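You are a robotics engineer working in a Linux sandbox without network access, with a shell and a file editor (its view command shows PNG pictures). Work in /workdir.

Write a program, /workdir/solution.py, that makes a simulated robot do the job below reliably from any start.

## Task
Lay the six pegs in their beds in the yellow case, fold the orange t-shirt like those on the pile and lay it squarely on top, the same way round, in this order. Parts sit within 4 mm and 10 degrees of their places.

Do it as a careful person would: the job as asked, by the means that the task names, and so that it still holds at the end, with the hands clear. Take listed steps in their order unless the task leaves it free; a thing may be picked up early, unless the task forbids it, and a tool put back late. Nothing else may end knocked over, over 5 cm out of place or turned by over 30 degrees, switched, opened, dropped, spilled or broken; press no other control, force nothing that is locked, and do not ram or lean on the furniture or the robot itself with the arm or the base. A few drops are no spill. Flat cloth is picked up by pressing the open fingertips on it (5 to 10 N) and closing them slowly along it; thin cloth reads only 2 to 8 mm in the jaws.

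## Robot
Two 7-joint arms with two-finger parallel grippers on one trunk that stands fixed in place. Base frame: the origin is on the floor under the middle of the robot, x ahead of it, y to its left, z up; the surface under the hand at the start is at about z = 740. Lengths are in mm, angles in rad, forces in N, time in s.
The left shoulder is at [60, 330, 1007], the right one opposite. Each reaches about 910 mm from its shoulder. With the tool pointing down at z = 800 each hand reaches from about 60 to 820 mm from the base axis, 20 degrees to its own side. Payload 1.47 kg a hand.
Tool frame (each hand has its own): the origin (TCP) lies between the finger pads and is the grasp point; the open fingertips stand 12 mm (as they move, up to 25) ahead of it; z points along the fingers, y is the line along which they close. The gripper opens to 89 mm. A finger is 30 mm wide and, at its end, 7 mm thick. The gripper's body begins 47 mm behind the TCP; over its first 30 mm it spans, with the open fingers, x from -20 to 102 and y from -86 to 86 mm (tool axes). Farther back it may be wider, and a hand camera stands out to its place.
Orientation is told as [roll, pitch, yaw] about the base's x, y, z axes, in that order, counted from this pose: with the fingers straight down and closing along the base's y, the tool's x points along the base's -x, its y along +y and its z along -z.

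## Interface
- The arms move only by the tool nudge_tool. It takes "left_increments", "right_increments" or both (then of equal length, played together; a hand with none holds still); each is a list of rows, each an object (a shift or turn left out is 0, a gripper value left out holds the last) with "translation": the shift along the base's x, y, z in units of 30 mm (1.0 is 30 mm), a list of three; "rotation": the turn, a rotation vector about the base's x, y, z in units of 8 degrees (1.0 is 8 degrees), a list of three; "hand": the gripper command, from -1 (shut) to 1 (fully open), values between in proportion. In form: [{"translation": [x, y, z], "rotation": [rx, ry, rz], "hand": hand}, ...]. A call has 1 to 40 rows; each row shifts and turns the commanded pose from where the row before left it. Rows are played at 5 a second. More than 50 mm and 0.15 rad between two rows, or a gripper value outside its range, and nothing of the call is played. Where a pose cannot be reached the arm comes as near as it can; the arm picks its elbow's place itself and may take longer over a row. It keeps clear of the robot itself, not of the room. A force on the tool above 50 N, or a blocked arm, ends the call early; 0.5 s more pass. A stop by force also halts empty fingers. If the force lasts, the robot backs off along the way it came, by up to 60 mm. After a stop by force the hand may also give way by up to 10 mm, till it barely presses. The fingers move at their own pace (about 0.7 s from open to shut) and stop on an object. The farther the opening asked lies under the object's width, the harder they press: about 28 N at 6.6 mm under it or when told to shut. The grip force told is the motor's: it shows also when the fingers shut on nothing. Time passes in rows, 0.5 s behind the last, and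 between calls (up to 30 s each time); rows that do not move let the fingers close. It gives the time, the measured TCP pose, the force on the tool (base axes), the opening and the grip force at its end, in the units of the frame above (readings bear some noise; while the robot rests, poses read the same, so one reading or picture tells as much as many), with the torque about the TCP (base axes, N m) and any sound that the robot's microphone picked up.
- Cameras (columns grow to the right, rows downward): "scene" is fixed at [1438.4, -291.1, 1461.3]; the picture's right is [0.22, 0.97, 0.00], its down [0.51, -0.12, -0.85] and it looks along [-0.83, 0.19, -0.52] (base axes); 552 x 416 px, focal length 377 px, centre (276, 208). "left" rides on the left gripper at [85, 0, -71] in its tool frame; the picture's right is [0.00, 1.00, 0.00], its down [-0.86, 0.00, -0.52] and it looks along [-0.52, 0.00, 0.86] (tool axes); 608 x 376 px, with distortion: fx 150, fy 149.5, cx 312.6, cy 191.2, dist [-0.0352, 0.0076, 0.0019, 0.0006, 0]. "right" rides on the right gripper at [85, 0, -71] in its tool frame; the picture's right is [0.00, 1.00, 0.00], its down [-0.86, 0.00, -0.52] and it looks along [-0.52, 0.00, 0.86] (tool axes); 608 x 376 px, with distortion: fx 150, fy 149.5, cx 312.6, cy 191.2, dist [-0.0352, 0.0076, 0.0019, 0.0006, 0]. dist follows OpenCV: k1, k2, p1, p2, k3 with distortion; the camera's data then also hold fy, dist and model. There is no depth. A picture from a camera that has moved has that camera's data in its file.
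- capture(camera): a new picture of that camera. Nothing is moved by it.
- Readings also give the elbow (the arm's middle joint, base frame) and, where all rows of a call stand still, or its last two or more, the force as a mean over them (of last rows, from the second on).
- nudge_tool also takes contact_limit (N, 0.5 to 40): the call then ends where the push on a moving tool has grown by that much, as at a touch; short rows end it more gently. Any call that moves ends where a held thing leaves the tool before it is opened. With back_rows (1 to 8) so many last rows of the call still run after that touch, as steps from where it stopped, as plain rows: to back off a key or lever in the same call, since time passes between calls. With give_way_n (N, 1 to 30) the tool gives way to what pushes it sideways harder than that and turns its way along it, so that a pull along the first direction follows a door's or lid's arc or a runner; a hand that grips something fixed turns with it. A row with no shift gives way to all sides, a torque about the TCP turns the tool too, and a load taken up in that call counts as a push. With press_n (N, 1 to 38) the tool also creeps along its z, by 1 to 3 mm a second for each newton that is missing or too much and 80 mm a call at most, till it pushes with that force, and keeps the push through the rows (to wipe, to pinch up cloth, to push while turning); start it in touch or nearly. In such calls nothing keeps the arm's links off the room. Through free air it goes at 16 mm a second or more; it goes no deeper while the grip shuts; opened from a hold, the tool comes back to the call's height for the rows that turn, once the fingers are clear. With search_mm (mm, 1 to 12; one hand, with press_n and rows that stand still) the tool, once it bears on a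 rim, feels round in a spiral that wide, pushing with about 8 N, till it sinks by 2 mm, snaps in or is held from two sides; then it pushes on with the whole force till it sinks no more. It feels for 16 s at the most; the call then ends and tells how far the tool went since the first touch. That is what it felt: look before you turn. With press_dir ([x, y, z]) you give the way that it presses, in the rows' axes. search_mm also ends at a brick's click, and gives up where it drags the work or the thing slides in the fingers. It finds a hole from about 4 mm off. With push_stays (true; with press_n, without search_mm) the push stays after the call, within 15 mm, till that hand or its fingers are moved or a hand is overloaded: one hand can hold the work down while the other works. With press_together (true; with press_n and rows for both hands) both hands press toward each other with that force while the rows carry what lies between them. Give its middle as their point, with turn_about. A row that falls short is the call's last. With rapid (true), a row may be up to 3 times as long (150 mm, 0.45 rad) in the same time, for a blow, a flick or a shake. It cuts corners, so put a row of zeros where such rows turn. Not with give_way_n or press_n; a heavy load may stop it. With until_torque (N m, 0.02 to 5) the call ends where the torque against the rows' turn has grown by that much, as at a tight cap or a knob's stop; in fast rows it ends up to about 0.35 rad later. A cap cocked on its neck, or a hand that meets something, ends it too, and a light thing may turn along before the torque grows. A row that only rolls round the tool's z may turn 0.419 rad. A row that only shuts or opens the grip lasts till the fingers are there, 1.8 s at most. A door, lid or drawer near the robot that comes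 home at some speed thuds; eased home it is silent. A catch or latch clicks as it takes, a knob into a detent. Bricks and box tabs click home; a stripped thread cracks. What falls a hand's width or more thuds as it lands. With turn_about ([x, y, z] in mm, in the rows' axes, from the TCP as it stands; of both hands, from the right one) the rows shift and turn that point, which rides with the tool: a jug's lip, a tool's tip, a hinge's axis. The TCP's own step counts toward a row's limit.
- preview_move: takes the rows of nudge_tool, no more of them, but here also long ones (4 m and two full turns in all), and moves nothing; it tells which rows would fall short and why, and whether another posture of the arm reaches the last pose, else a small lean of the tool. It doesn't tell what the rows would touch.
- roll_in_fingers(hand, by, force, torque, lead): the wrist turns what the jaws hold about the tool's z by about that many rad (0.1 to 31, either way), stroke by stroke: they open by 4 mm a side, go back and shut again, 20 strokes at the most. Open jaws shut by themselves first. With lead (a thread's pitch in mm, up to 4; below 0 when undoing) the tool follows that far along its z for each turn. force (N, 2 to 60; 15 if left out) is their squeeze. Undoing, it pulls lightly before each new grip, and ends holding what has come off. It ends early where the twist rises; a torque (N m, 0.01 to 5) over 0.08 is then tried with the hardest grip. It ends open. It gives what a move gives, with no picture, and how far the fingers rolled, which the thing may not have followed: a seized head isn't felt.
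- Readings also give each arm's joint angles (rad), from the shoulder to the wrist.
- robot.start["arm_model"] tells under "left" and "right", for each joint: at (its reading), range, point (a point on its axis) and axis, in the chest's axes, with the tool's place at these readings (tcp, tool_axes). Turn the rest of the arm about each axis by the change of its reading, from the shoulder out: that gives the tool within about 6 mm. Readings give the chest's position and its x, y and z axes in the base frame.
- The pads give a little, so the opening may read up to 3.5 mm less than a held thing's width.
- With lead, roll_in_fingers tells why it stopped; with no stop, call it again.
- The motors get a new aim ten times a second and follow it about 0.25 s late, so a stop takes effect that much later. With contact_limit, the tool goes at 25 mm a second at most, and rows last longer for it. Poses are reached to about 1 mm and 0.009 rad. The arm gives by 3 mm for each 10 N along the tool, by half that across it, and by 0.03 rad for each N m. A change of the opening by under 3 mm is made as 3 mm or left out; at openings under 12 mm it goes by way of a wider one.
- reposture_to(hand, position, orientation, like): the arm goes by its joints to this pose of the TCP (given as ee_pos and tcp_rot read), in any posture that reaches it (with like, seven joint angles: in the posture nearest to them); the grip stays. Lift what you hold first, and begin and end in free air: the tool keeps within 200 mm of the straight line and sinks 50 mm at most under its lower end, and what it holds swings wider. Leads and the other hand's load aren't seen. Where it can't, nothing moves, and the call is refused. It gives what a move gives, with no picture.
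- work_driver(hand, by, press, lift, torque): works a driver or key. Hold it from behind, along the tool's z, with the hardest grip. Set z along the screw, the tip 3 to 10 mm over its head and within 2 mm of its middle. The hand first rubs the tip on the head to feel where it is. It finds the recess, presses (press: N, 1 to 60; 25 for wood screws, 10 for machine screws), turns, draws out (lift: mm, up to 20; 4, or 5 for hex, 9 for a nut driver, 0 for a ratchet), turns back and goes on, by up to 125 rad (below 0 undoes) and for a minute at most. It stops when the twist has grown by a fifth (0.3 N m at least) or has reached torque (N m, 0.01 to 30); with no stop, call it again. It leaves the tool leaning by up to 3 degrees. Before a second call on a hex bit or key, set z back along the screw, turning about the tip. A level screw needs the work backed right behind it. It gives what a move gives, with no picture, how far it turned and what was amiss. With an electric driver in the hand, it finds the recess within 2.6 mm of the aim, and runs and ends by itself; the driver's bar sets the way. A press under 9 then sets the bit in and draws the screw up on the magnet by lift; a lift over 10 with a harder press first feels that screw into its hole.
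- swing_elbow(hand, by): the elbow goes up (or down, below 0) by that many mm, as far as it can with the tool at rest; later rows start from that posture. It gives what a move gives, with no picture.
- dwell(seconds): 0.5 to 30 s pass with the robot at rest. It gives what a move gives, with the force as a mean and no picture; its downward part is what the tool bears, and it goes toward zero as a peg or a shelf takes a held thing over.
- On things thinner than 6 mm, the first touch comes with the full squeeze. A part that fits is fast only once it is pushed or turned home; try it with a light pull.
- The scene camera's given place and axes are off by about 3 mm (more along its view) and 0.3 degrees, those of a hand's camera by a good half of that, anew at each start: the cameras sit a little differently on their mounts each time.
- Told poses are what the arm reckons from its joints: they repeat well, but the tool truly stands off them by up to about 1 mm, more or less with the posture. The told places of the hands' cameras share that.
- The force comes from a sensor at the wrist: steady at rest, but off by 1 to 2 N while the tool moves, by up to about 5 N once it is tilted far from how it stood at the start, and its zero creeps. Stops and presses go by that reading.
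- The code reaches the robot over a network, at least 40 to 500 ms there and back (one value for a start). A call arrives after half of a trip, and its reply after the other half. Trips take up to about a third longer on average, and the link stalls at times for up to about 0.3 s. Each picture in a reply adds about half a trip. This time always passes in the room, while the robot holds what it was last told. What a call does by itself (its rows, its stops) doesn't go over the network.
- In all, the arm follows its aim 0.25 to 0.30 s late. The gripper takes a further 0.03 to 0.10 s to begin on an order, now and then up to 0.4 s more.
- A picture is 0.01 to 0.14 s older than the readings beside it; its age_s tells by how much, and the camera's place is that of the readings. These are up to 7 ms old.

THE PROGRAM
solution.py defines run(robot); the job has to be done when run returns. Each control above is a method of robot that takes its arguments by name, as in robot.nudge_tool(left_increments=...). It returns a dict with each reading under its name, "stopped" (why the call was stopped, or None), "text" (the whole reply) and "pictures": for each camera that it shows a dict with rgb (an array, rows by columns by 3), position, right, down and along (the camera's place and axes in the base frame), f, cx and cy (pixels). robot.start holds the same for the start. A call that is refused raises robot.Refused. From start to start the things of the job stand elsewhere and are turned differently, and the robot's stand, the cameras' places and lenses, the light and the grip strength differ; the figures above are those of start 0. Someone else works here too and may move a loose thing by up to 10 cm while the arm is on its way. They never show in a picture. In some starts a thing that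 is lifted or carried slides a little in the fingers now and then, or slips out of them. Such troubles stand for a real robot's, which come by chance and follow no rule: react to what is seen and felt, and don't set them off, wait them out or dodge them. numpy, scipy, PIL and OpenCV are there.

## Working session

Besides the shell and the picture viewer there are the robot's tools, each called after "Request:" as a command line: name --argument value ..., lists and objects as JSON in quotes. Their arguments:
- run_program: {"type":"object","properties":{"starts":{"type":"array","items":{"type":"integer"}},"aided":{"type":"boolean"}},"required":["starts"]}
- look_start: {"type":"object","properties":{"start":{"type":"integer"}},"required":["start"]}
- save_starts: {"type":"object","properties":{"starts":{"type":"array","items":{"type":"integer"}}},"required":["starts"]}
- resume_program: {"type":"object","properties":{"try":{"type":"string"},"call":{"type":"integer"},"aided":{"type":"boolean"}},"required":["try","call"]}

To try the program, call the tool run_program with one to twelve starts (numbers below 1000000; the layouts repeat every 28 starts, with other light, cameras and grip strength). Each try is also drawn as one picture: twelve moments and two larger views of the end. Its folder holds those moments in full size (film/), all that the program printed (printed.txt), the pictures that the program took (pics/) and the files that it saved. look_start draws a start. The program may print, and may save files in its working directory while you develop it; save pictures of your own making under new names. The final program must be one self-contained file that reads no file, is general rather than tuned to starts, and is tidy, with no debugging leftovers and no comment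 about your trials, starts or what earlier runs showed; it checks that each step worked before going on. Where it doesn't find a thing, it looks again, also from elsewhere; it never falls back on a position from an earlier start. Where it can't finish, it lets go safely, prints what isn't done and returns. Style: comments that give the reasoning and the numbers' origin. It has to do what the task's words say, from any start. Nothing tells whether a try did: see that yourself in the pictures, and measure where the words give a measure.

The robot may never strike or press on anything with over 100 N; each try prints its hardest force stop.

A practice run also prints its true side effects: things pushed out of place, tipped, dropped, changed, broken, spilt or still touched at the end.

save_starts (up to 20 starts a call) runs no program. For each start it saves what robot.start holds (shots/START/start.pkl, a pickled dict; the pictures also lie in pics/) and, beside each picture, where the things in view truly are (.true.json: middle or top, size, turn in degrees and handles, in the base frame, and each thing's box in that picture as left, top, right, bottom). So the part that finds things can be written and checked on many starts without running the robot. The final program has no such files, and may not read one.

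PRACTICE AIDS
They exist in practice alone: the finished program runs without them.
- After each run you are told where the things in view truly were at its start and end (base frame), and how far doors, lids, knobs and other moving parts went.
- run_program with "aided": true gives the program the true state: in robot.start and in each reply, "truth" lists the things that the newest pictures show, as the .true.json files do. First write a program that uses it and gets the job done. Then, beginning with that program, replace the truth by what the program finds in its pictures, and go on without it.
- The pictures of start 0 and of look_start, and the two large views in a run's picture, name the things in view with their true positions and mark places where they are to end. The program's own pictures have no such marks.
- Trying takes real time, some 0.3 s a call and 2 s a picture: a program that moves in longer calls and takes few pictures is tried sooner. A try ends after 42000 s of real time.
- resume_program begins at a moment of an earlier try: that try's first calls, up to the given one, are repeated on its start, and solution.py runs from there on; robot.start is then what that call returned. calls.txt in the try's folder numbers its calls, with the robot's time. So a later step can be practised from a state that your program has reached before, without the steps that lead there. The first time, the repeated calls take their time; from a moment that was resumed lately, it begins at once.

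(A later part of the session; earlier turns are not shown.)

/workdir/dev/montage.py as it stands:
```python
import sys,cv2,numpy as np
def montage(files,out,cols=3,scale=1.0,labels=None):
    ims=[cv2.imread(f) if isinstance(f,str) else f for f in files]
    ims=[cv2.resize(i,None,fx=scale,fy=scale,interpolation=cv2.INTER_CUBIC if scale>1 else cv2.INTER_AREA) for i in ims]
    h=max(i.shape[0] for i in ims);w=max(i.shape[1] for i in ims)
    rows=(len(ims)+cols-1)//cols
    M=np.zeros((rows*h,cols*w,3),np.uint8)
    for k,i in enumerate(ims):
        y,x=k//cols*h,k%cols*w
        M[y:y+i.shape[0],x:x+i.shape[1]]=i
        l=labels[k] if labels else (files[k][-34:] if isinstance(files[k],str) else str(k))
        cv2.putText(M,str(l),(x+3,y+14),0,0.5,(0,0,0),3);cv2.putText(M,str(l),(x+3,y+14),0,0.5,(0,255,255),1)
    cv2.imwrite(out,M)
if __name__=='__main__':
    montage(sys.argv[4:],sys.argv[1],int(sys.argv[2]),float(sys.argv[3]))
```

View /workdir/tmp/a.png

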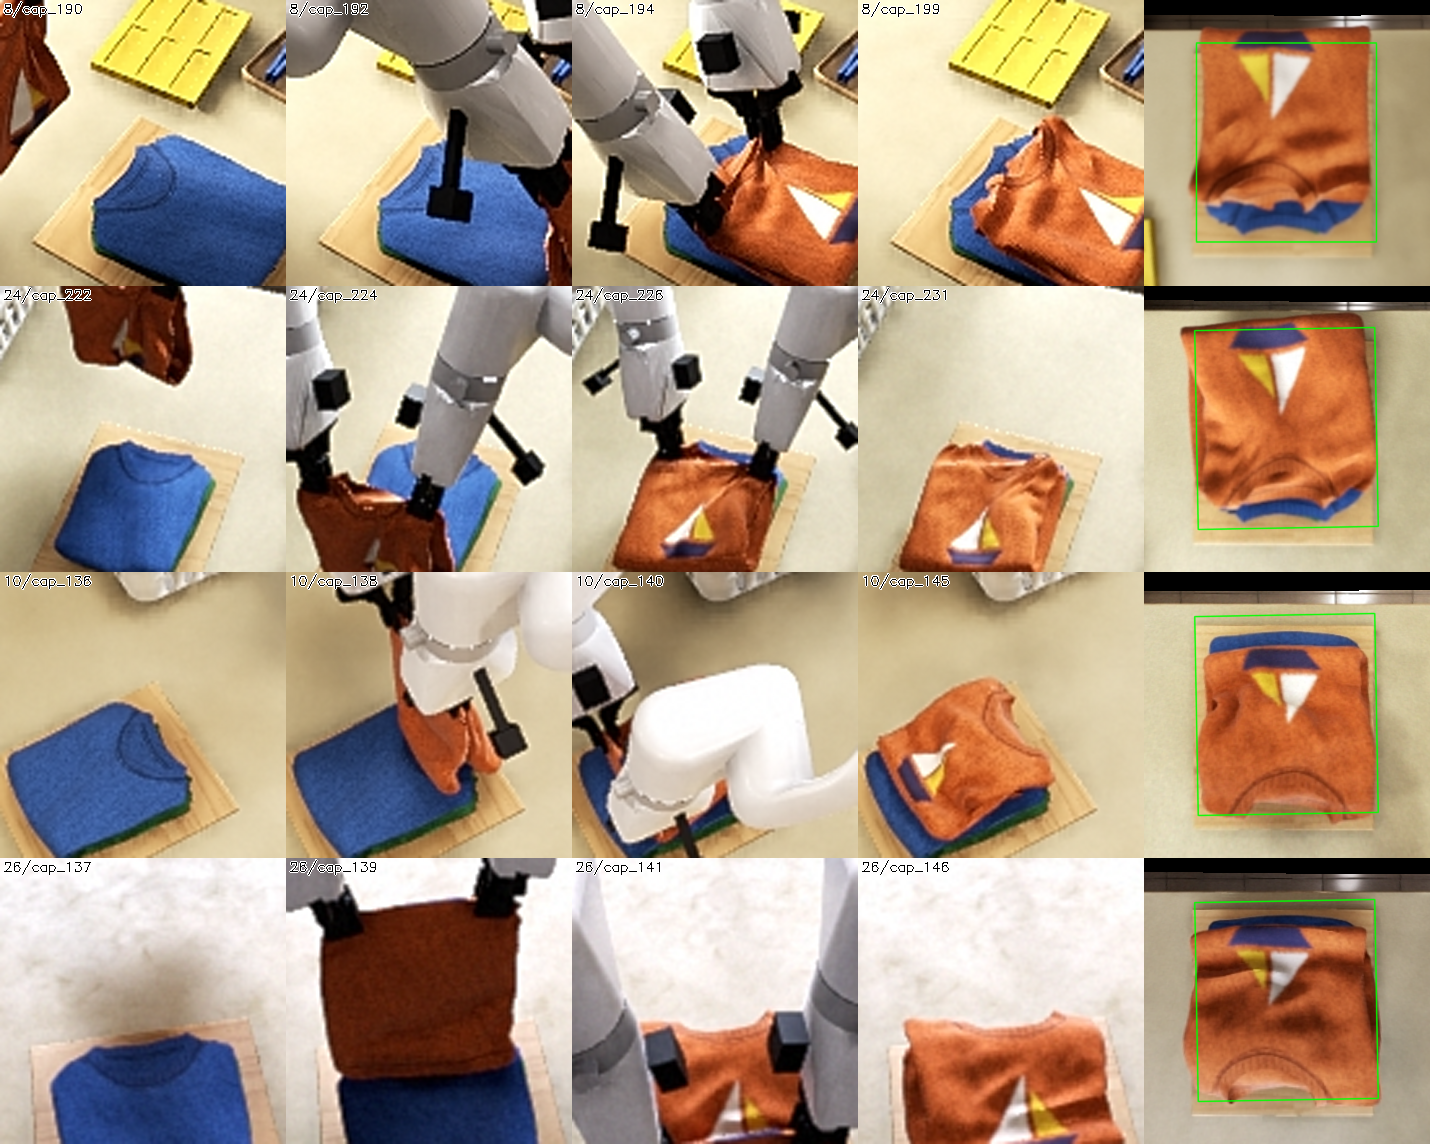

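```bash
cd /workdir; for s in 1 4 12; do grep -B3 -E "force|blocked" runs/027_start$s/log.txt | grep -v TOUCH | cut -c1-210 | head -8; done; for s in 0 1 4 12 17 19 2 10 26; do grep -A4 "locate_tip" runs/027_start$s/log.txt | tail -2 | cut -c1-80 | tr '\n' ' '; echo; done; ls runs/027_start19/film; python3 dev/montage.py tmp/a.png 4 0.7 runs/027_start19/film/0[4-9]* runs/027_start19/film/1*
```

```text
#127 side_fold t=318.9 r=5 L=[318, 80, 811] w36.3 g0 [0, 1, 0] 
#128 pinch t=321.8 r=24 L=[317, 80, 771] w36.3 g0 [0, 0, 0] R=[521, -12, 771] w35.7 g0 [0, 0, 0] 
#129 pinch t=328.1 r=112 L=[318, 79, 768] w4.8 g18 [0, 1, 6] R=[523, -10, 769] w6.3 g6 [1, 0, 5] 
#130 carry t=331.9 r=67 L=[213, -152, 834] w3.9 g28 [0, 1, -2] R=[430, -224, 858] w3.9 g6 [0, 0, 4] row 16 (right hand): the force on the tool passed its limit at 75 N (the readings are from after the stop)
    REFUSED reposture_to right [505, -236, 955] it found no way there; nothing moved
#83 hover t=192.6 r=8 R=[504, -244, 962] w23.9 g0 [-31, -26, 19] 
    SHORT right [505, -236, 930] [0, -7, 7]
#84 pinch t=194.0 r=4 L=[484, -134, 918] w70.4 g0 [1, 1, -2] e[222, 175, 1202] j[43, 39, 5, 69, 2, 77, 5] R=[504, -242, 944] w36.4 g0 [1, -1, 1] e[143, -508, 1231] j[100, -43, -77, 125, -44, 66, 97] row 2 (left
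   half [-104, 54, 310] [[520, -317], [449, -427]]
#137 hover t=333.9 r=8 L=[519, -305, 952] w88.8 g0 [0, 0, 0] e[243, 141, 1147] j[43, 52, 14, 53, 8, 52, 113] 
#138 hover t=336.7 r=6 R=[446, -433, 954] w25.6 g0 [0, 0, 0] e[58, -314, 1304] j[-37, -12, 13, 133, 23, 62, 74] 
#139 pinch t=338.8 r=10 L=[520, -305, 798] w35.5 g0 [0, 0, 0] R=[446, -434, 794] w35.5 g0 [0, 0, 0] row 7 (right hand): the force on the tool passed its limit at 59 N (the readings are from after the stop)
#26 pinch t=60.3 r=202 R=[465, -678, 772] w2.9 g9 [0, 0, 6]  #27 carry t=64.2 r=95 R=[428, -586, 1291] w2.9 g8 [0, 0, -1]  
#26 pinch t=63.6 r=204 R=[473, -470, 771] w3.3 g12 [-1, 0, 6]  #27 carry t=67.6 r=98 R=[440, -377, 1293] w3.3 g12 [0, 0, 0]  
#26 pinch t=58.8 r=194 R=[418, -578, 771] w3.6 g10 [0, 1, 8]  #27 carry t=62.7 r=105 R=[381, -485, 1292] w3.6 g10 [0, 0, 0]  
#26 pinch t=58.0 r=83 R=[458, -667, 771] w2.9 g28 [3, 1, 6]  #27 carry t=61.9 r=129 R=[421, -575, 1291] w2.9 g28 [0, 0, -1]  
#21 pinch t=51.4 r=219 R=[523, -541, 771] w3.6 g4 [0, 0, 6]  #22 carry t=55.4 r=114 R=[485, -450, 1292] w3.2 g2 [0, 0, 0]  
#26 pinch t=62.0 r=224 R=[467, -521, 771] w4.5 g5 [0, 0, 7]  #27 carry t=66.0 r=116 R=[432, -430, 1292] w3.8 g4 [0, 0, -1]  
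#26 pinch t=61.3 r=219 R=[471, -520, 771] w3.2 g5 [0, 0, 6]  #27 carry t=65.4 r=101 R=[436, -427, 1292] w2.9 g4 [0, 0, -1]  
#26 pinch t=60.9 r=212 R=[459, -528, 772] w3.9 g7 [1, 0, 6]  #27 carry t=64.9 r=103 R=[421, -436, 1291] w3.9 g7 [0, 0, 0]  
#26 pinch t=59.8 r=229 R=[422, -496, 771] w5.7 g3 [1, 1, 6]  #27 carry t=63.7 r=111 R=[385, -404, 1292] w3.3 g28 [0, 0, 0]  
00_0s.png
01_5s.png
02_19s.png
03_25s.png
04_38s.png
05_45s.png
06_56s.png
07_62s.png
08_73s.png
09_80s.png
10_91s.png
11_94s.png
```

View /workdir/tmp/a.png

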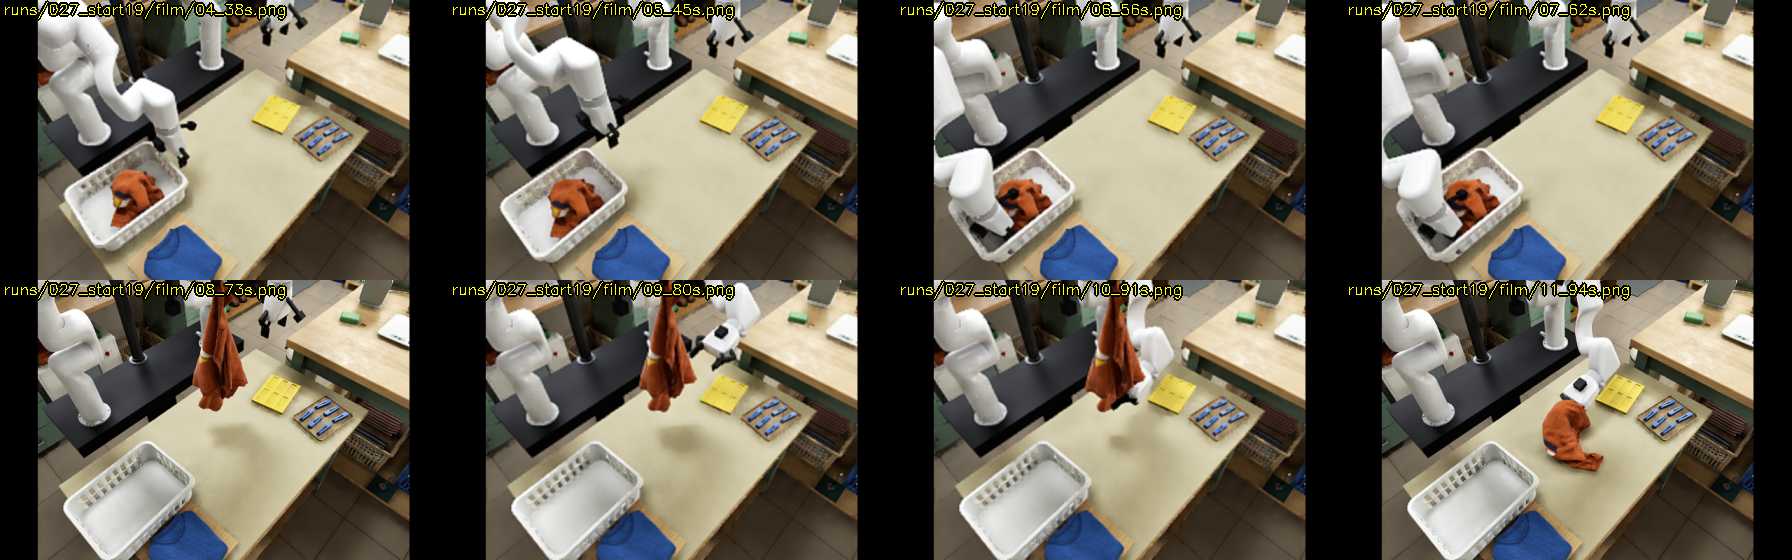

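```bash
cd /workdir; ls; ls dev dev/src runs | head -100; wc -l dev/src/*.py dev/x_s2.py dev/overlay.py dev/lib.py
```

```text
__pycache__
dev
log.txt
pics
runs
shots
solution.py
start0
tmp
dev:
base.py
build.sh
crops.py
e1.py
e10.py
e11.py
e12.py
e13.py
e2.py
e3.py
e4.py
e5.py
e6.py
e7.py
e8.py
e9.py
hangs.py
lib.py
mk.sh
montage.py
overlay.py
picio.py
showcap.py
src
src_pegs_ok
tops.py
x_board.py
x_pegs.py
x_probe.py
x_s1.py
x_s2.py

dev/src:
10_rig.py
20_see.py
30_pegs.py
40_site.py
50_spread.py
60_fold.py

runs:
002_start1
004_start0
005_start0
006_start0
006_start12
006_start21
007_start1
007_start16
007_start25
007_start6
008_start1
008_start16
008_start25
008_start6
009_start6
010_start6
011_start6
012_start6
013_start6
014_start6
015_start6
016_start6
017_start0
017_start10
017_start12
017_start17
017_start19
017_start2
017_start4
017_start8
018_start10
018_start12
018_start17
018_start26
018_start4
018_start8
019_start1
019_start12
019_start17
019_start24
019_start8
020_start15
021_start0
021_start1
021_start12
021_start17
021_start19
021_start24
021_start4
021_start8
022_start0
022_start1
022_start17
022_start24
022_start4
022_start8
023_start17
023_start24
  198 dev/src/10_rig.py
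  198 dev/src/20_see.py
  264 dev/src/30_pegs.py
  148 dev/src/40_site.py
  226 dev/src/50_spread.py
   11 dev/src/60_fold.py
  159 dev/x_s2.py
   62 dev/overlay.py
   27 dev/lib.py
 1293 total
```

```bash
cd /workdir; cat dev/src/10_rig.py dev/src/20_see.py
```

```text
"""Lay six pegs in their case, then fold the T-shirt and lay it on the pile.

Lengths are in mm, angles in degrees, and places in the robot's base frame.
A hand's place is always that of its shut fingertips.
"""
import cv2
import numpy as np
from scipy import ndimage
from scipy.spatial.transform import Rotation

TABLE = 740.0
SIDE = {'left': 1, 'right': -1}
OTHER = {'left': 'right', 'right': 'left'}
OPEN = 89.0
TIP = 25.0      # the shut fingertips stand this far ahead of the TCP
UP = np.array([0.0, 0.0, 1.0])
CAMERA = np.array([85.0, 0.0, -71.0])   # a hand's camera in the tool's frame


class Setback(Exception):
    """A step did not work; the text says how."""


def vec(*parts):
    return np.hstack(parts).astype(float)


def norm(v):
    return float(np.linalg.norm(v))


def heading(angle):
    """Level unit vector at this angle from the base's x."""
    return vec(np.cos(np.radians(angle)), np.sin(np.radians(angle)), 0)


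def bearing(v):
    return float(np.degrees(np.arctan2(v[1], v[0])))


def nearest_turn(angle, to, period=360):
    """The angle that is the same as this one and lies nearest to another."""
    return to + (angle - to + period / 2) % period - period / 2


# ---------------------------------------------------------------- moving

def tool(yaw, lean=(0, 0)):
    """Axes of a tool that is turned by yaw and then leant.

    The lean is a level vector: it tells where the fingers point, and its
    length by how many degrees. The camera is on the left at yaw -90, ahead at
    -180 and on the right at -270; the wrist's stops lie around 0 and -360.
    """
    swing = Rotation.from_rotvec(np.radians([lean[1], -lean[0], 0]))
    twist = Rotation.from_euler('z', yaw, degrees=True)
    return (swing * twist).as_matrix() @ np.diag([-1.0, 1.0, -1.0])


def yaw_and_lean(axes, near=-180):
    """The inverse of tool(), as one vector."""
    z = axes[:, 2]
    lean = z[:2] * np.degrees(np.arctan2(norm(z[:2]), -z[2])) / max(norm(z[:2]), 1e-9)
    return vec(nearest_turn(bearing((tool(-180, lean).T @ axes)[[0, 1], 0] * [1, -1]) - 180, near), lean)


def shoulder(hand):
    return vec(60, 330 * SIDE[hand], 1007)


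def reaches(hand, tip, axes):
    """Whether the arm gets there, with 12 mm to spare.

    From the arm's model: the last joint's bend lies 272 mm behind the tips,
    the wrist's centre 76 mm beside that, and it gets 640 mm from the shoulder.
    """
    z = axes[:, 2]
    bend = tip - 272 * z - shoulder(hand)
    beside = bend - z * (bend @ z)
    return norm(bend - 76 * beside / norm(beside)) < 628


def within_reach(hand, tip, axes, most=80):
    """These axes, leant away from the shoulder as far as the reach demands."""
    hinge = np.cross(-UP, heading(bearing(tip - shoulder(hand))))
    for angle in np.radians(np.arange(most)):
        leant = Rotation.from_rotvec(hinge * angle).as_matrix() @ axes
        if reaches(hand, tip, leant):
            break
    return leant


def leg(hand, start, tip, axes, count):
    """Poses (tip, yaw, lean) in even steps from a start; None keeps what was.

    As it is the yaw and the lean that change evenly, no turn passes the wrist's stop.
    """
    tip = start[:3] if tip is None else tip
    if axes is None:
        return np.linspace(start, vec(tip, start[3:]), count + 1)
    poses = np.linspace(start, vec(tip, yaw_and_lean(within_reach(hand, tip, axes))), count + 1)
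    for row, pose in enumerate(poses[:-1]):
        pose[3:] = yaw_and_lean(within_reach(hand, pose[:3], tool(pose[3], pose[4:]), 1 + 3 * row), pose[3])
    return poses


class Rig:
    """The robot, with its last readings."""

    def __init__(self, robot):
        self.robot = robot
        self.state = robot.start
        self.mount = {hand: np.zeros(3) for hand in SIDE}

    def axes(self, hand):
        turn = Rotation.from_euler('xyz', self.state[hand + '_tcp_rot'])
        return turn.as_matrix() @ tool(0)

    def tip(self, hand):
        return vec(self.state[hand + '_ee_pos']) + TIP * self.axes(hand)[:, 2]

    def attitude(self, hand):
        """Yaw and lean; the last joint tells on which side of the wrist's stop the hand is."""
        return yaw_and_lean(self.axes(hand), SIDE[hand] * np.degrees(self.state[hand + '_joint angles'][6]) - 180)

    def opening(self, hand):
        return self.state[hand + '_grip_width']

    def force(self, hand):
        return vec(self.state[hand + '_contact_force'])

    def look(self, camera):
        data = self.robot.capture(camera=camera)['pictures'][camera]
        return Picture(data, self.opening(camera), self.mount[camera]) if camera in SIDE else Picture(data)

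    def play(self, rows, **options):
        """Play rows for one hand or both; False if the call was stopped."""
        for first in range(0, len(next(iter(rows.values()))), 40):
            self.state = self.robot.nudge_tool(
                **{hand + '_increments': r[first:first + 40] for hand, r in rows.items()}, **options)
            if self.state['stopped']:
                return False
        return True

    def move(self, ways, step=40, **options):
        """Move hands together along waypoints (tip, axes, opening); None keeps what was."""
        starts = {hand: vec(self.tip(hand), self.attitude(hand)) for hand in ways}
        rows = {hand: [] for hand in ways}
        for stage in zip(*ways.values()):
            count, excess = 1, 1
            for _ in range(5):
                count = int(np.ceil(count * max(excess, 1) - 1e-6))
                legs = [leg(hand, starts[hand], tip, axes, count) for hand, (tip, axes, _) in zip(ways, stage)]
                # A row may turn by 8.6 degrees; yaw and lean add up at the worst.
                excess = max(max(norm(d[:3]) / step, (abs(d[3]) + norm(d[4:])) / 8)
                             for poses in legs for d in np.diff(poses, axis=0))
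                if excess < 1.001:
                    break
            for hand, poses, (_, _, opening) in zip(ways, legs, stage):
                starts[hand] = poses[-1]
                for a, b in zip(poses, poses[1:]):
                    was, will = tool(a[3], a[4:]), tool(b[3], b[4:])
                    shift = b[:3] - a[:3] - TIP * (will[:, 2] - was[:, 2])
                    turn = np.degrees(Rotation.from_matrix(will @ was.T).as_rotvec())
                    row = {'translation': (shift / 30).tolist(), 'rotation': (turn / 8).tolist()}
                    if opening is not None:
                        row['hand'] = 2 * opening / OPEN - 1
                    rows[hand].append(row)
        return self.play(rows, **options)

    def hover(self, hand, tip, axes, splay=20):
        """Go to a pose in free air with the elbow splayed outward, away from the other arm.

        Rows leave the elbow to drift. Here the first joint turns outward and the third
        back by as much; the pose itself decides the others, so rough angles do.
        """
        axes = within_reach(hand, tip, axes)
        inward = -SIDE[hand] * bearing(tip - shoulder(hand))
        like = [inward - splay, 30, splay, 90, 0, 60, SIDE[hand] * (yaw_and_lean(axes)[0] + 180) + inward]
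        try:
            self.state = self.robot.reposture_to(
                hand=hand, position=(tip - TIP * axes[:, 2]).tolist(), like=np.radians(like).tolist(),
                orientation=Rotation.from_matrix(axes @ tool(0).T).as_euler('xyz').tolist())
        except self.robot.Refused:
            self.go(hand, tip, axes)

    def go(self, hand, tip=None, axes=None, opening=None, **options):
        return self.move({hand: [(tip, axes, opening)]}, **options)

    def grip(self, hands, opening, **options):
        """Open or shut the fingers on the spot."""
        return self.play({hand: [{'hand': 2 * opening / OPEN - 1}] for hand in hands}, **options)

    def touch_down(self, hand, lowest):
        """Sink till the hand feels something; tells whether it did."""
        return not self.go(hand, vec(self.tip(hand)[:2], lowest), step=5, contact_limit=3)


# ---------------------------------------------------------------- seeing

class Picture:
    """A picture with its camera; the mount is that camera's error in the tool's axes."""

    def __init__(self, data, opening=None, mount=(0, 0, 0)):
        self.data = data
        self.rgb = np.asarray(data['rgb'], np.float32)
        self.position = vec(data['position'])
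        self.axes = np.array([data['right'], data['down'], data['along']], float)
        self.focal = vec(data['f'], data.get('fy', data['f']))
        self.centre = vec(data['cx'], data['cy'])
        self.dist = vec(data.get('dist', np.zeros(5)))
        self.hidden = np.zeros(self.rgb.shape[:2], np.uint8)
        if opening is not None:
            tool_axes = self.axes.T @ np.array([[0, 1, 0], [-0.856, 0, -0.517], [-0.517, 0, 0.856]])
            tcp = self.position - tool_axes @ CAMERA
            self.position += tool_axes @ mount
            self.hide_gripper(tcp, tool_axes, opening)

    def hide_gripper(self, tcp, axes, opening):
        """Mark what a hand's camera shows of its own gripper, with 2.5 mm to spare."""
        self.hidden[292:] = 1
        lead = np.interp(opening, (35, 50, 70, OPEN), (TIP, 23, 18.5, 12.5))
        # Depth behind the tips, half width and outer face of a finger and of its linkage.
        for parts in (((-2.5, 14, 10), (35, 17.5, 17)), ((30, 17.5, 17), (60, 17.5, 36))):
            for side in (-1, 1):
                corners = [(x, side * (opening / 2 + y), lead - back)
                           for back, half, outer in parts for x in (-half, half) for y in (-2.5, outer)]
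                hull = cv2.convexHull(self.pixels(tcp + corners @ axes.T).astype(np.int32))
                cv2.fillConvexPoly(self.hidden, hull, 1)

    def pixels(self, points):
        seen = (points - self.position) @ self.axes.T
        x, y = (seen[..., i] / np.maximum(seen[..., 2], 1.0) for i in (0, 1))
        k1, k2, p1, p2, k3 = self.dist
        r2 = x * x + y * y
        radial = 1 + r2 * (k1 + r2 * (k2 + r2 * k3))
        bent = np.stack([x * radial + 2 * p1 * x * y + p2 * (r2 + 2 * x * x),
                         y * radial + 2 * p2 * x * y + p1 * (r2 + 2 * y * y)], axis=-1)
        return np.clip(self.centre + self.focal * bent, -9, 9999)

    def sample(self, image, points):
        """The image's values at a 2-D array of places; NaN where they are not seen."""
        u, v = np.moveaxis(self.pixels(points).astype(np.float32), -1, 0)
        values = cv2.remap(np.asarray(image, np.float32), u, v, cv2.INTER_LINEAR, borderMode=cv2.BORDER_REPLICATE)
        values[cv2.remap(self.hidden, u, v, cv2.INTER_NEAREST, borderValue=1) > 0] = np.nan
        return values

    def warmth(self):
        """Red less blue. Being linear, it keeps a blurred edge in its place."""
        return (self.rgb[..., 0] - self.rgb[..., 2]) / 200

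    def blueness(self):
        r, g, b = np.moveaxis(self.rgb, -1, 0)
        return (b - np.maximum(r, 0.8 * g)) / (b + r + 30)

    def yellowness(self):
        r, g, b = np.moveaxis(self.rgb, -1, 0)
        return (np.minimum(r, g) - b) / (np.maximum(r, g) + 30) - np.maximum(r - 1.3 * g, 0) / (r + 30)

    def redness(self):
        return (self.rgb[..., 0] - self.rgb[..., 1]) / (self.rgb[..., 0] + 30)

    def whiteness(self):
        """In any light, white has more blue than the table, wood and the floor have."""
        blue = self.rgb[..., 2] - 0.7 * self.rgb[..., 1]
        return blue / np.percentile(blue, 95)

    def orangeness(self):
        """Above 0 on the shirt: the limit on green lies halfway between it and wood, in any light."""
        r, g, _ = np.moveaxis(self.rgb, -1, 0)
        return 0.38 + 0.0015 * r - (g + 3) / (r + 3)


def grown(mask, size):
    return cv2.dilate(mask.astype(np.uint8), np.ones((size, size), np.uint8)) > 0


class Grid:
    """A level raster over the table: rows go along x, columns along y."""

    def __init__(self, low, high, pitch):
        self.low, self.pitch = vec(low), pitch
        self.xy = np.stack(np.meshgrid(*(np.arange(a, b, pitch) for a, b in zip(low, high)),
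                                       indexing='ij'), axis=-1).astype(float)
        self.shape = self.xy.shape[:2]

    def view(self, picture, image, z):
        """The image as if all that it shows lay at the height z."""
        return picture.sample(image, np.dstack([self.xy, np.full(self.shape, z)]))

    def draw(self, *polygons):
        mask = np.zeros(self.shape, np.uint8)
        for polygon in polygons:
            cells = (np.asarray(polygon)[:, 1::-1] - self.low[::-1]) / self.pitch
            cv2.fillPoly(mask, [np.round(cells * 8).astype(np.int32)], 1, shift=3)
        return mask > 0


def placed(points, pose):
    """Points of a thing's own frame, for a thing at the pose (x, y, yaw)."""
    return pose[:2] + np.asarray(points, float) @ np.array([heading(pose[2])[:2], heading(pose[2] + 90)[:2]])


def box(length, width):
    return np.array([[-1, -1], [1, -1], [1, 1], [-1, 1]]) * [length / 2, width / 2]


def find_boxes(grid, score, size, margin, count, yaws=range(0, 180, 6), hollow=False):
    """Poses of boxes of this size, or of their rims, that score higher than the band round them.

    Gives up to count pairs (contrast, pose), the best first. The weakest side
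    of the band counts most, so that a strip of something larger is no match.
    Places without a score (NaN) are left out, up to half of the box.
    """
    reach = grid.pitch * np.ceil((norm(size) / 2 + 1.5 * margin) / grid.pitch)
    stamp = Grid([-reach] * 2, [reach + 0.1] * 2, grid.pitch)
    known = np.dstack([np.nan_to_num(score), ~np.isnan(score)]).astype(np.float32)
    contrasts = []
    for yaw in yaws:
        pose = vec(0, 0, yaw)
        inner = stamp.draw(placed(box(*(vec(size) - 3)), pose))
        if hollow:
            inner &= ~stamp.draw(placed(box(*(vec(size) - 2 * margin)), pose))
        band = stamp.draw(placed(box(*(vec(size) + 2 * margin)), pose))
        band &= ~stamp.draw(placed(box(*size), pose))
        left = stamp.xy @ heading(yaw + 90)[:2] > 0
        sums = [cv2.filter2D(known, -1, (m / m.sum()).astype(np.float32), borderType=cv2.BORDER_CONSTANT)
                for m in (inner, band & left, band & ~left)]
        means = [both[..., 0] / np.maximum(both[..., 1], 0.5) for both in sums]
        contrasts.append(means[0] - 0.75 * np.maximum(*means[1:]) - 0.25 * np.minimum(*means[1:]))
    best, best_yaw = np.max(contrasts, axis=0), vec(*yaws)[np.argmax(contrasts, axis=0)]
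    border = int(min(size) / 2 / grid.pitch)
    best = np.pad(best[border:-border, border:-border], border, constant_values=-1)
    found = []
    for _ in range(count):
        cell = np.unravel_index(np.argmax(best), best.shape)
        found.append((best[cell], vec(grid.xy[cell], best_yaw[cell])))
        best[grid.draw(placed(box(*(1.7 * vec(size))), found[-1][1]))] = -1
    return found


def edge(normal, points):
    """Rows (u, v, normal's u, normal's v) of points on one side of an outline."""
    points = np.array(list(points), float)
    return np.column_stack([points, np.tile(normal, (len(points), 1))])


def box_edges(length, width, corner):
    """The sides of a box, without its rounded corners."""
    along, across = (np.arange(corner - half, half - corner, 3) for half in (length / 2, width / 2))
    return np.vstack([edge((s, 0), ((s * length / 2, v) for v in across)) for s in (1, -1)]
                     + [edge((0, s), ((u, s * width / 2) for u in along)) for s in (1, -1)])


def fit_prism(picture, score, edges, bottom, top, pose, searches):
    """Fit an upright prism's silhouette to the places where the score falls.

    Each of the searches is how far to either side an edge is looked for. Length
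    and width are left free, so that blur or a camera that is a little higher
    than told do not shift the result. Gives the pose, the two apparent scales
    and the share of the visible outline that has an edge (1 mm off counts half).
    """
    points, normals = edges[:, :2], edges[:, 2:]
    half = np.abs(points).max(axis=0)
    pose, swell, share = vec(pose), np.zeros(2), 0.0
    for search in searches:
        p = placed(points * (1 + swell / half), pose)
        n = placed(normals, vec(0, 0, pose[2]))
        # Where a side faces the camera, its foot bounds the silhouette.
        z = np.where(np.sum(n * (picture.position[:2] - p), axis=1) > 0, bottom, top)
        offsets = np.arange(-search - 1, search + 1.01, 0.25)
        line = p[:, None] + offsets[:, None] * n[:, None]
        values = picture.sample(score, np.dstack([line, np.broadcast_to(z[:, None], line.shape[:2])]))
        seen = ~np.isnan(values).any(axis=1)
        if seen.sum() < 12:
            return pose, 1 + swell / half, 0.0
        fall = np.maximum(values[seen, :-8] - values[seen, 8:], 0)
        peak = fall.max(axis=1)
        crest = np.maximum(fall - 0.7 * peak[:, None], 0) + 1e-9
        miss = crest @ offsets[4:-4] / crest.sum(axis=1)
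        turning = points[:, 0] * normals[:, 1] - points[:, 1] * normals[:, 0]
        slopes = np.column_stack([n, turning / 50, points * normals / half])[seen]
        strength = np.clip(peak / (np.percentile(peak, 60) + 1e-9), 0, 1) ** 2
        stiffness = np.diag([0.02, 0.02, 0.02, 0.5, 0.5])
        change, spread = np.zeros(5), 2.0 * search
        for _ in range(7):
            weight = strength / (1 + ((miss - slopes @ change) / spread) ** 2)
            change = np.linalg.solve(slopes.T * weight @ slopes + stiffness,
                                     slopes.T * weight @ miss - stiffness @ vec(0, 0, 0, swell))
            spread = max(spread / 2, 0.25 * search)
        pose += vec(change[:2], np.degrees(change[2] / 50))
        swell += change[3:]
        share = np.mean((peak > 0.04) / (1 + (miss - slopes @ change) ** 2))
    return pose, 1 + swell / half, share
```

```bash
cd /workdir; cat dev/src/40_site.py
```

```text
# ---------------------------------------------------------------- the folding place

# Sizes along x and along y, as measured in rectified pictures.
BASKET_SIZE, BASKET_RIM = (242, 320), TABLE + 90
BOARD_SIZE, BOARD_TOP = (250, 220), TABLE + 6
PILE_SIZE, PILE_TOP = (182, 164), TABLE + 47


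def look_from(rig, hand, place, axes, opening=OPEN):
    """A picture with the hand's camera at this place."""
    rig.go(hand, place - axes @ (CAMERA - vec(0, 0, TIP)), axes, opening)
    return rig.look(hand)


def look_over(rig, hand, spot, height=420):
    """A picture from above; with this lean the camera sees 30 degrees ahead and behind."""
    return look_from(rig, hand, vec(spot[:2], TABLE + height), tool(-180, (12, 0)))


def search(rig, hand, spot, locate, height=420):
    """Look for something from above a spot, then from other places."""
    for shift in ((0, 0), (-70, 90), (60, -70), (-50, -120), (40, 140)):
        try:
            return locate(look_over(rig, hand, spot[:2] + shift, height))
        except Setback as setback:
            missing = setback
    raise missing


def largest_patch(mask):
    """The largest connected part of a mask, with its holes filled."""
    outlines, _ = cv2.findContours(mask.astype(np.uint8), cv2.RETR_EXTERNAL, cv2.CHAIN_APPROX_NONE)
    patch = np.zeros(mask.shape, np.uint8)
    if outlines:
        cv2.drawContours(patch, [max(outlines, key=cv2.contourArea)], 0, 1, cv2.FILLED)
    return patch > 0


def shirt_patch(picture, grid, z):
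    patch = largest_patch(grid.view(picture, picture.orangeness(), z) > 0)
    if patch.sum() * grid.pitch ** 2 < 90 ** 2:
        raise Setback('the shirt is not in view')
    return patch


def locate_heap(picture, z):
    """The innermost point of the shirt as it lies."""
    grid = Grid((150, -850), (950, 450), 3)
    depth = cv2.distanceTransform(shirt_patch(picture, grid, z).astype(np.uint8), cv2.DIST_L2, 5)
    return grid.xy[depth > 0.8 * depth.max()].mean(axis=0)


def locate_basket(picture, near):
    grid = Grid(near[:2] - [200, 240], near[:2] + [200, 240], 4)
    (_, pose), = find_boxes(grid, grid.view(picture, picture.whiteness(), BASKET_RIM), BASKET_SIZE, 14, 1,
                            range(-12, 13, 3), hollow=True)
    pose, _, share = fit_prism(picture, picture.whiteness(), box_edges(*BASKET_SIZE, 35), BASKET_RIM, BASKET_RIM,
                               pose, [9, 6, 4, 4])
    if share < 0.55:
        raise Setback('the basket is not in view')
    return pose


def locate_pile(picture, orange=False):
    """The pose of the top shirt's outline; its collar is toward the robot."""
    grid = Grid((400, -850), (980, 250), 4)
    score = np.clip(np.maximum(picture.blueness() * 3, orange * picture.orangeness() * 20), 0, 1)
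    (contrast, pose), = find_boxes(grid, grid.view(picture, score, PILE_TOP - 5), PILE_SIZE, 20, 1, range(-30, 31, 3))
    if contrast < 0.7:
        raise Setback('the pile is not in view')
    return fit_prism(picture, score, box_edges(*PILE_SIZE, 25), PILE_TOP - 14, PILE_TOP - 8, pose, [9, 6, 4, 4])[0]


def locate_board(picture, orange=False):
    """The board is redder than the table; the pile, whose outline's middle lies 7 mm behind its own, leads to it."""
    covered = grown((picture.orangeness() > 0) | (picture.redness() < -0.1), 3)
    pose, _, share = fit_prism(picture, np.where(covered, np.nan, 4 * picture.redness()), box_edges(*BOARD_SIZE, 8),
                               TABLE, BOARD_TOP, locate_pile(picture, orange) - [7, 0, 0], [14, 9, 4, 4])
    if share < 0.25:
        raise Setback("the pile's board is not in view")
    return pose


def shove_basket(rig, basket, by):
    """Push the basket along y by its left wall, with both open fingers, which keeps it square."""
    side = np.sign(by)
    # At the height of the fingers the wall stands 10 mm inside the rim's edge; they are 30 mm wide.
    touch = basket[1] + BASKET_SIZE[1] / 2 - 5 - 15 * side
    start, z = touch - 22 * side, BASKET_RIM - 40
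    rig.hover('right', vec(basket[0], start, TABLE + 200), tool(-90))
    rig.go('right', vec(basket[0], start, BASKET_RIM + 10), opening=OPEN)
    if rig.go('right', vec(basket[0], start, z), step=5, contact_limit=5):
        rig.move({'right': [(vec(basket[0], y, z), None, None)
                            for y in (touch, touch + by, touch + by - 10 * side)]}, step=12)
    rig.go('right', vec(rig.tip('right')[:2], TABLE + 200))


def drag(rig, start, end, yaw, toward, opening, press):
    """Press the right hand's fingertips down and draw them along; if need be they lean, but only toward that way."""
    def axes(tip):
        leant = [tool(yaw, angle * vec(toward)) for angle in range(30)]
        return next((a for a in leant if reaches('right', tip, a)), leant[-1])

    rig.hover('right', start + 200 * UP, axes(start))
    rig.move({'right': [(start + above * UP, axes(start), opening) for above in (70, 18, 6)]})
    # The push lasts for one call only. Easing in and out keeps the top shirt from sliding.
    count = int(np.clip(norm(end - start) / 12, 6, 31))
    shares = vec(np.zeros(8), (1 - np.cos(np.linspace(0, np.pi, count + 1))) / 2)
    tips = start + shares[:, None] * (end - start)
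    rig.move({'right': [(tip + 6 * UP, axes(tip), None) for tip in tips]}, press_n=press, press_dir=[0, 0, -1])
    rise(rig, ['right'])


def push_board(rig, board, goal):
    """Push the board's edge along y with both open fingers, which squares it.

    They stand as near to the robot as they can and still straddle its middle.
    """
    side = np.sign(board[1] - goal[1])
    # Open tips are 24 mm wide, and stand 12.5 mm behind the shut ones.
    start, end = (vec(placed([(-22, side * (BOARD_SIZE[1] / 2 + 12 + gap))], pose)[0], TABLE - 12.5)
                  for pose, gap in ((board, 10 + 0.8 * abs(board[2] - goal[2])), (goal, 0)))
    drag(rig, start, end, goal[2] - 180 + 90 * side, (0, side), OPEN, 4)


def tow_board(rig, board, y):
    """Tow the board to the right by its margin, for where its left edge is out of reach."""
    start = vec(placed([(0, 2 - BOARD_SIZE[1] / 2)], board)[0], BOARD_TOP)
    drag(rig, start, start + [0, y - board[1], 0], board[2] - 270, (1, 0), 0, 10)


class Site:
    """Where the shirt is folded: between the basket and the case, with the hem near the robot."""

    def __init__(self, rig, case):
        self.case = case
        pile = search(rig, 'right', vec(640, -480), locate_pile)
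        self.board = search(rig, 'right', pile - [30, 0, 0], locate_board, 300)
        self.basket = search(rig, 'right', self.board - [265, 0, 0],
                             lambda p: locate_basket(p, locate_heap(p, BASKET_RIM - 40)))
        # The sleeves reach 190 mm to each side, and the diagonal with the hands 245.
        case_edge = placed(box(*CASE_SIZE), case)[:, 1].min()
        self.y = min(case_edge - 200, self.board[1] + BOARD_SIZE[1] / 2 + 265)
        # The board has to pass behind the folded shirt, which is 195 mm long.
        self.hem = self.board[0] - BOARD_SIZE[0] / 2 - 238

    def spot(self, x, y=0):
        return vec(self.hem + x, self.y + y)
```

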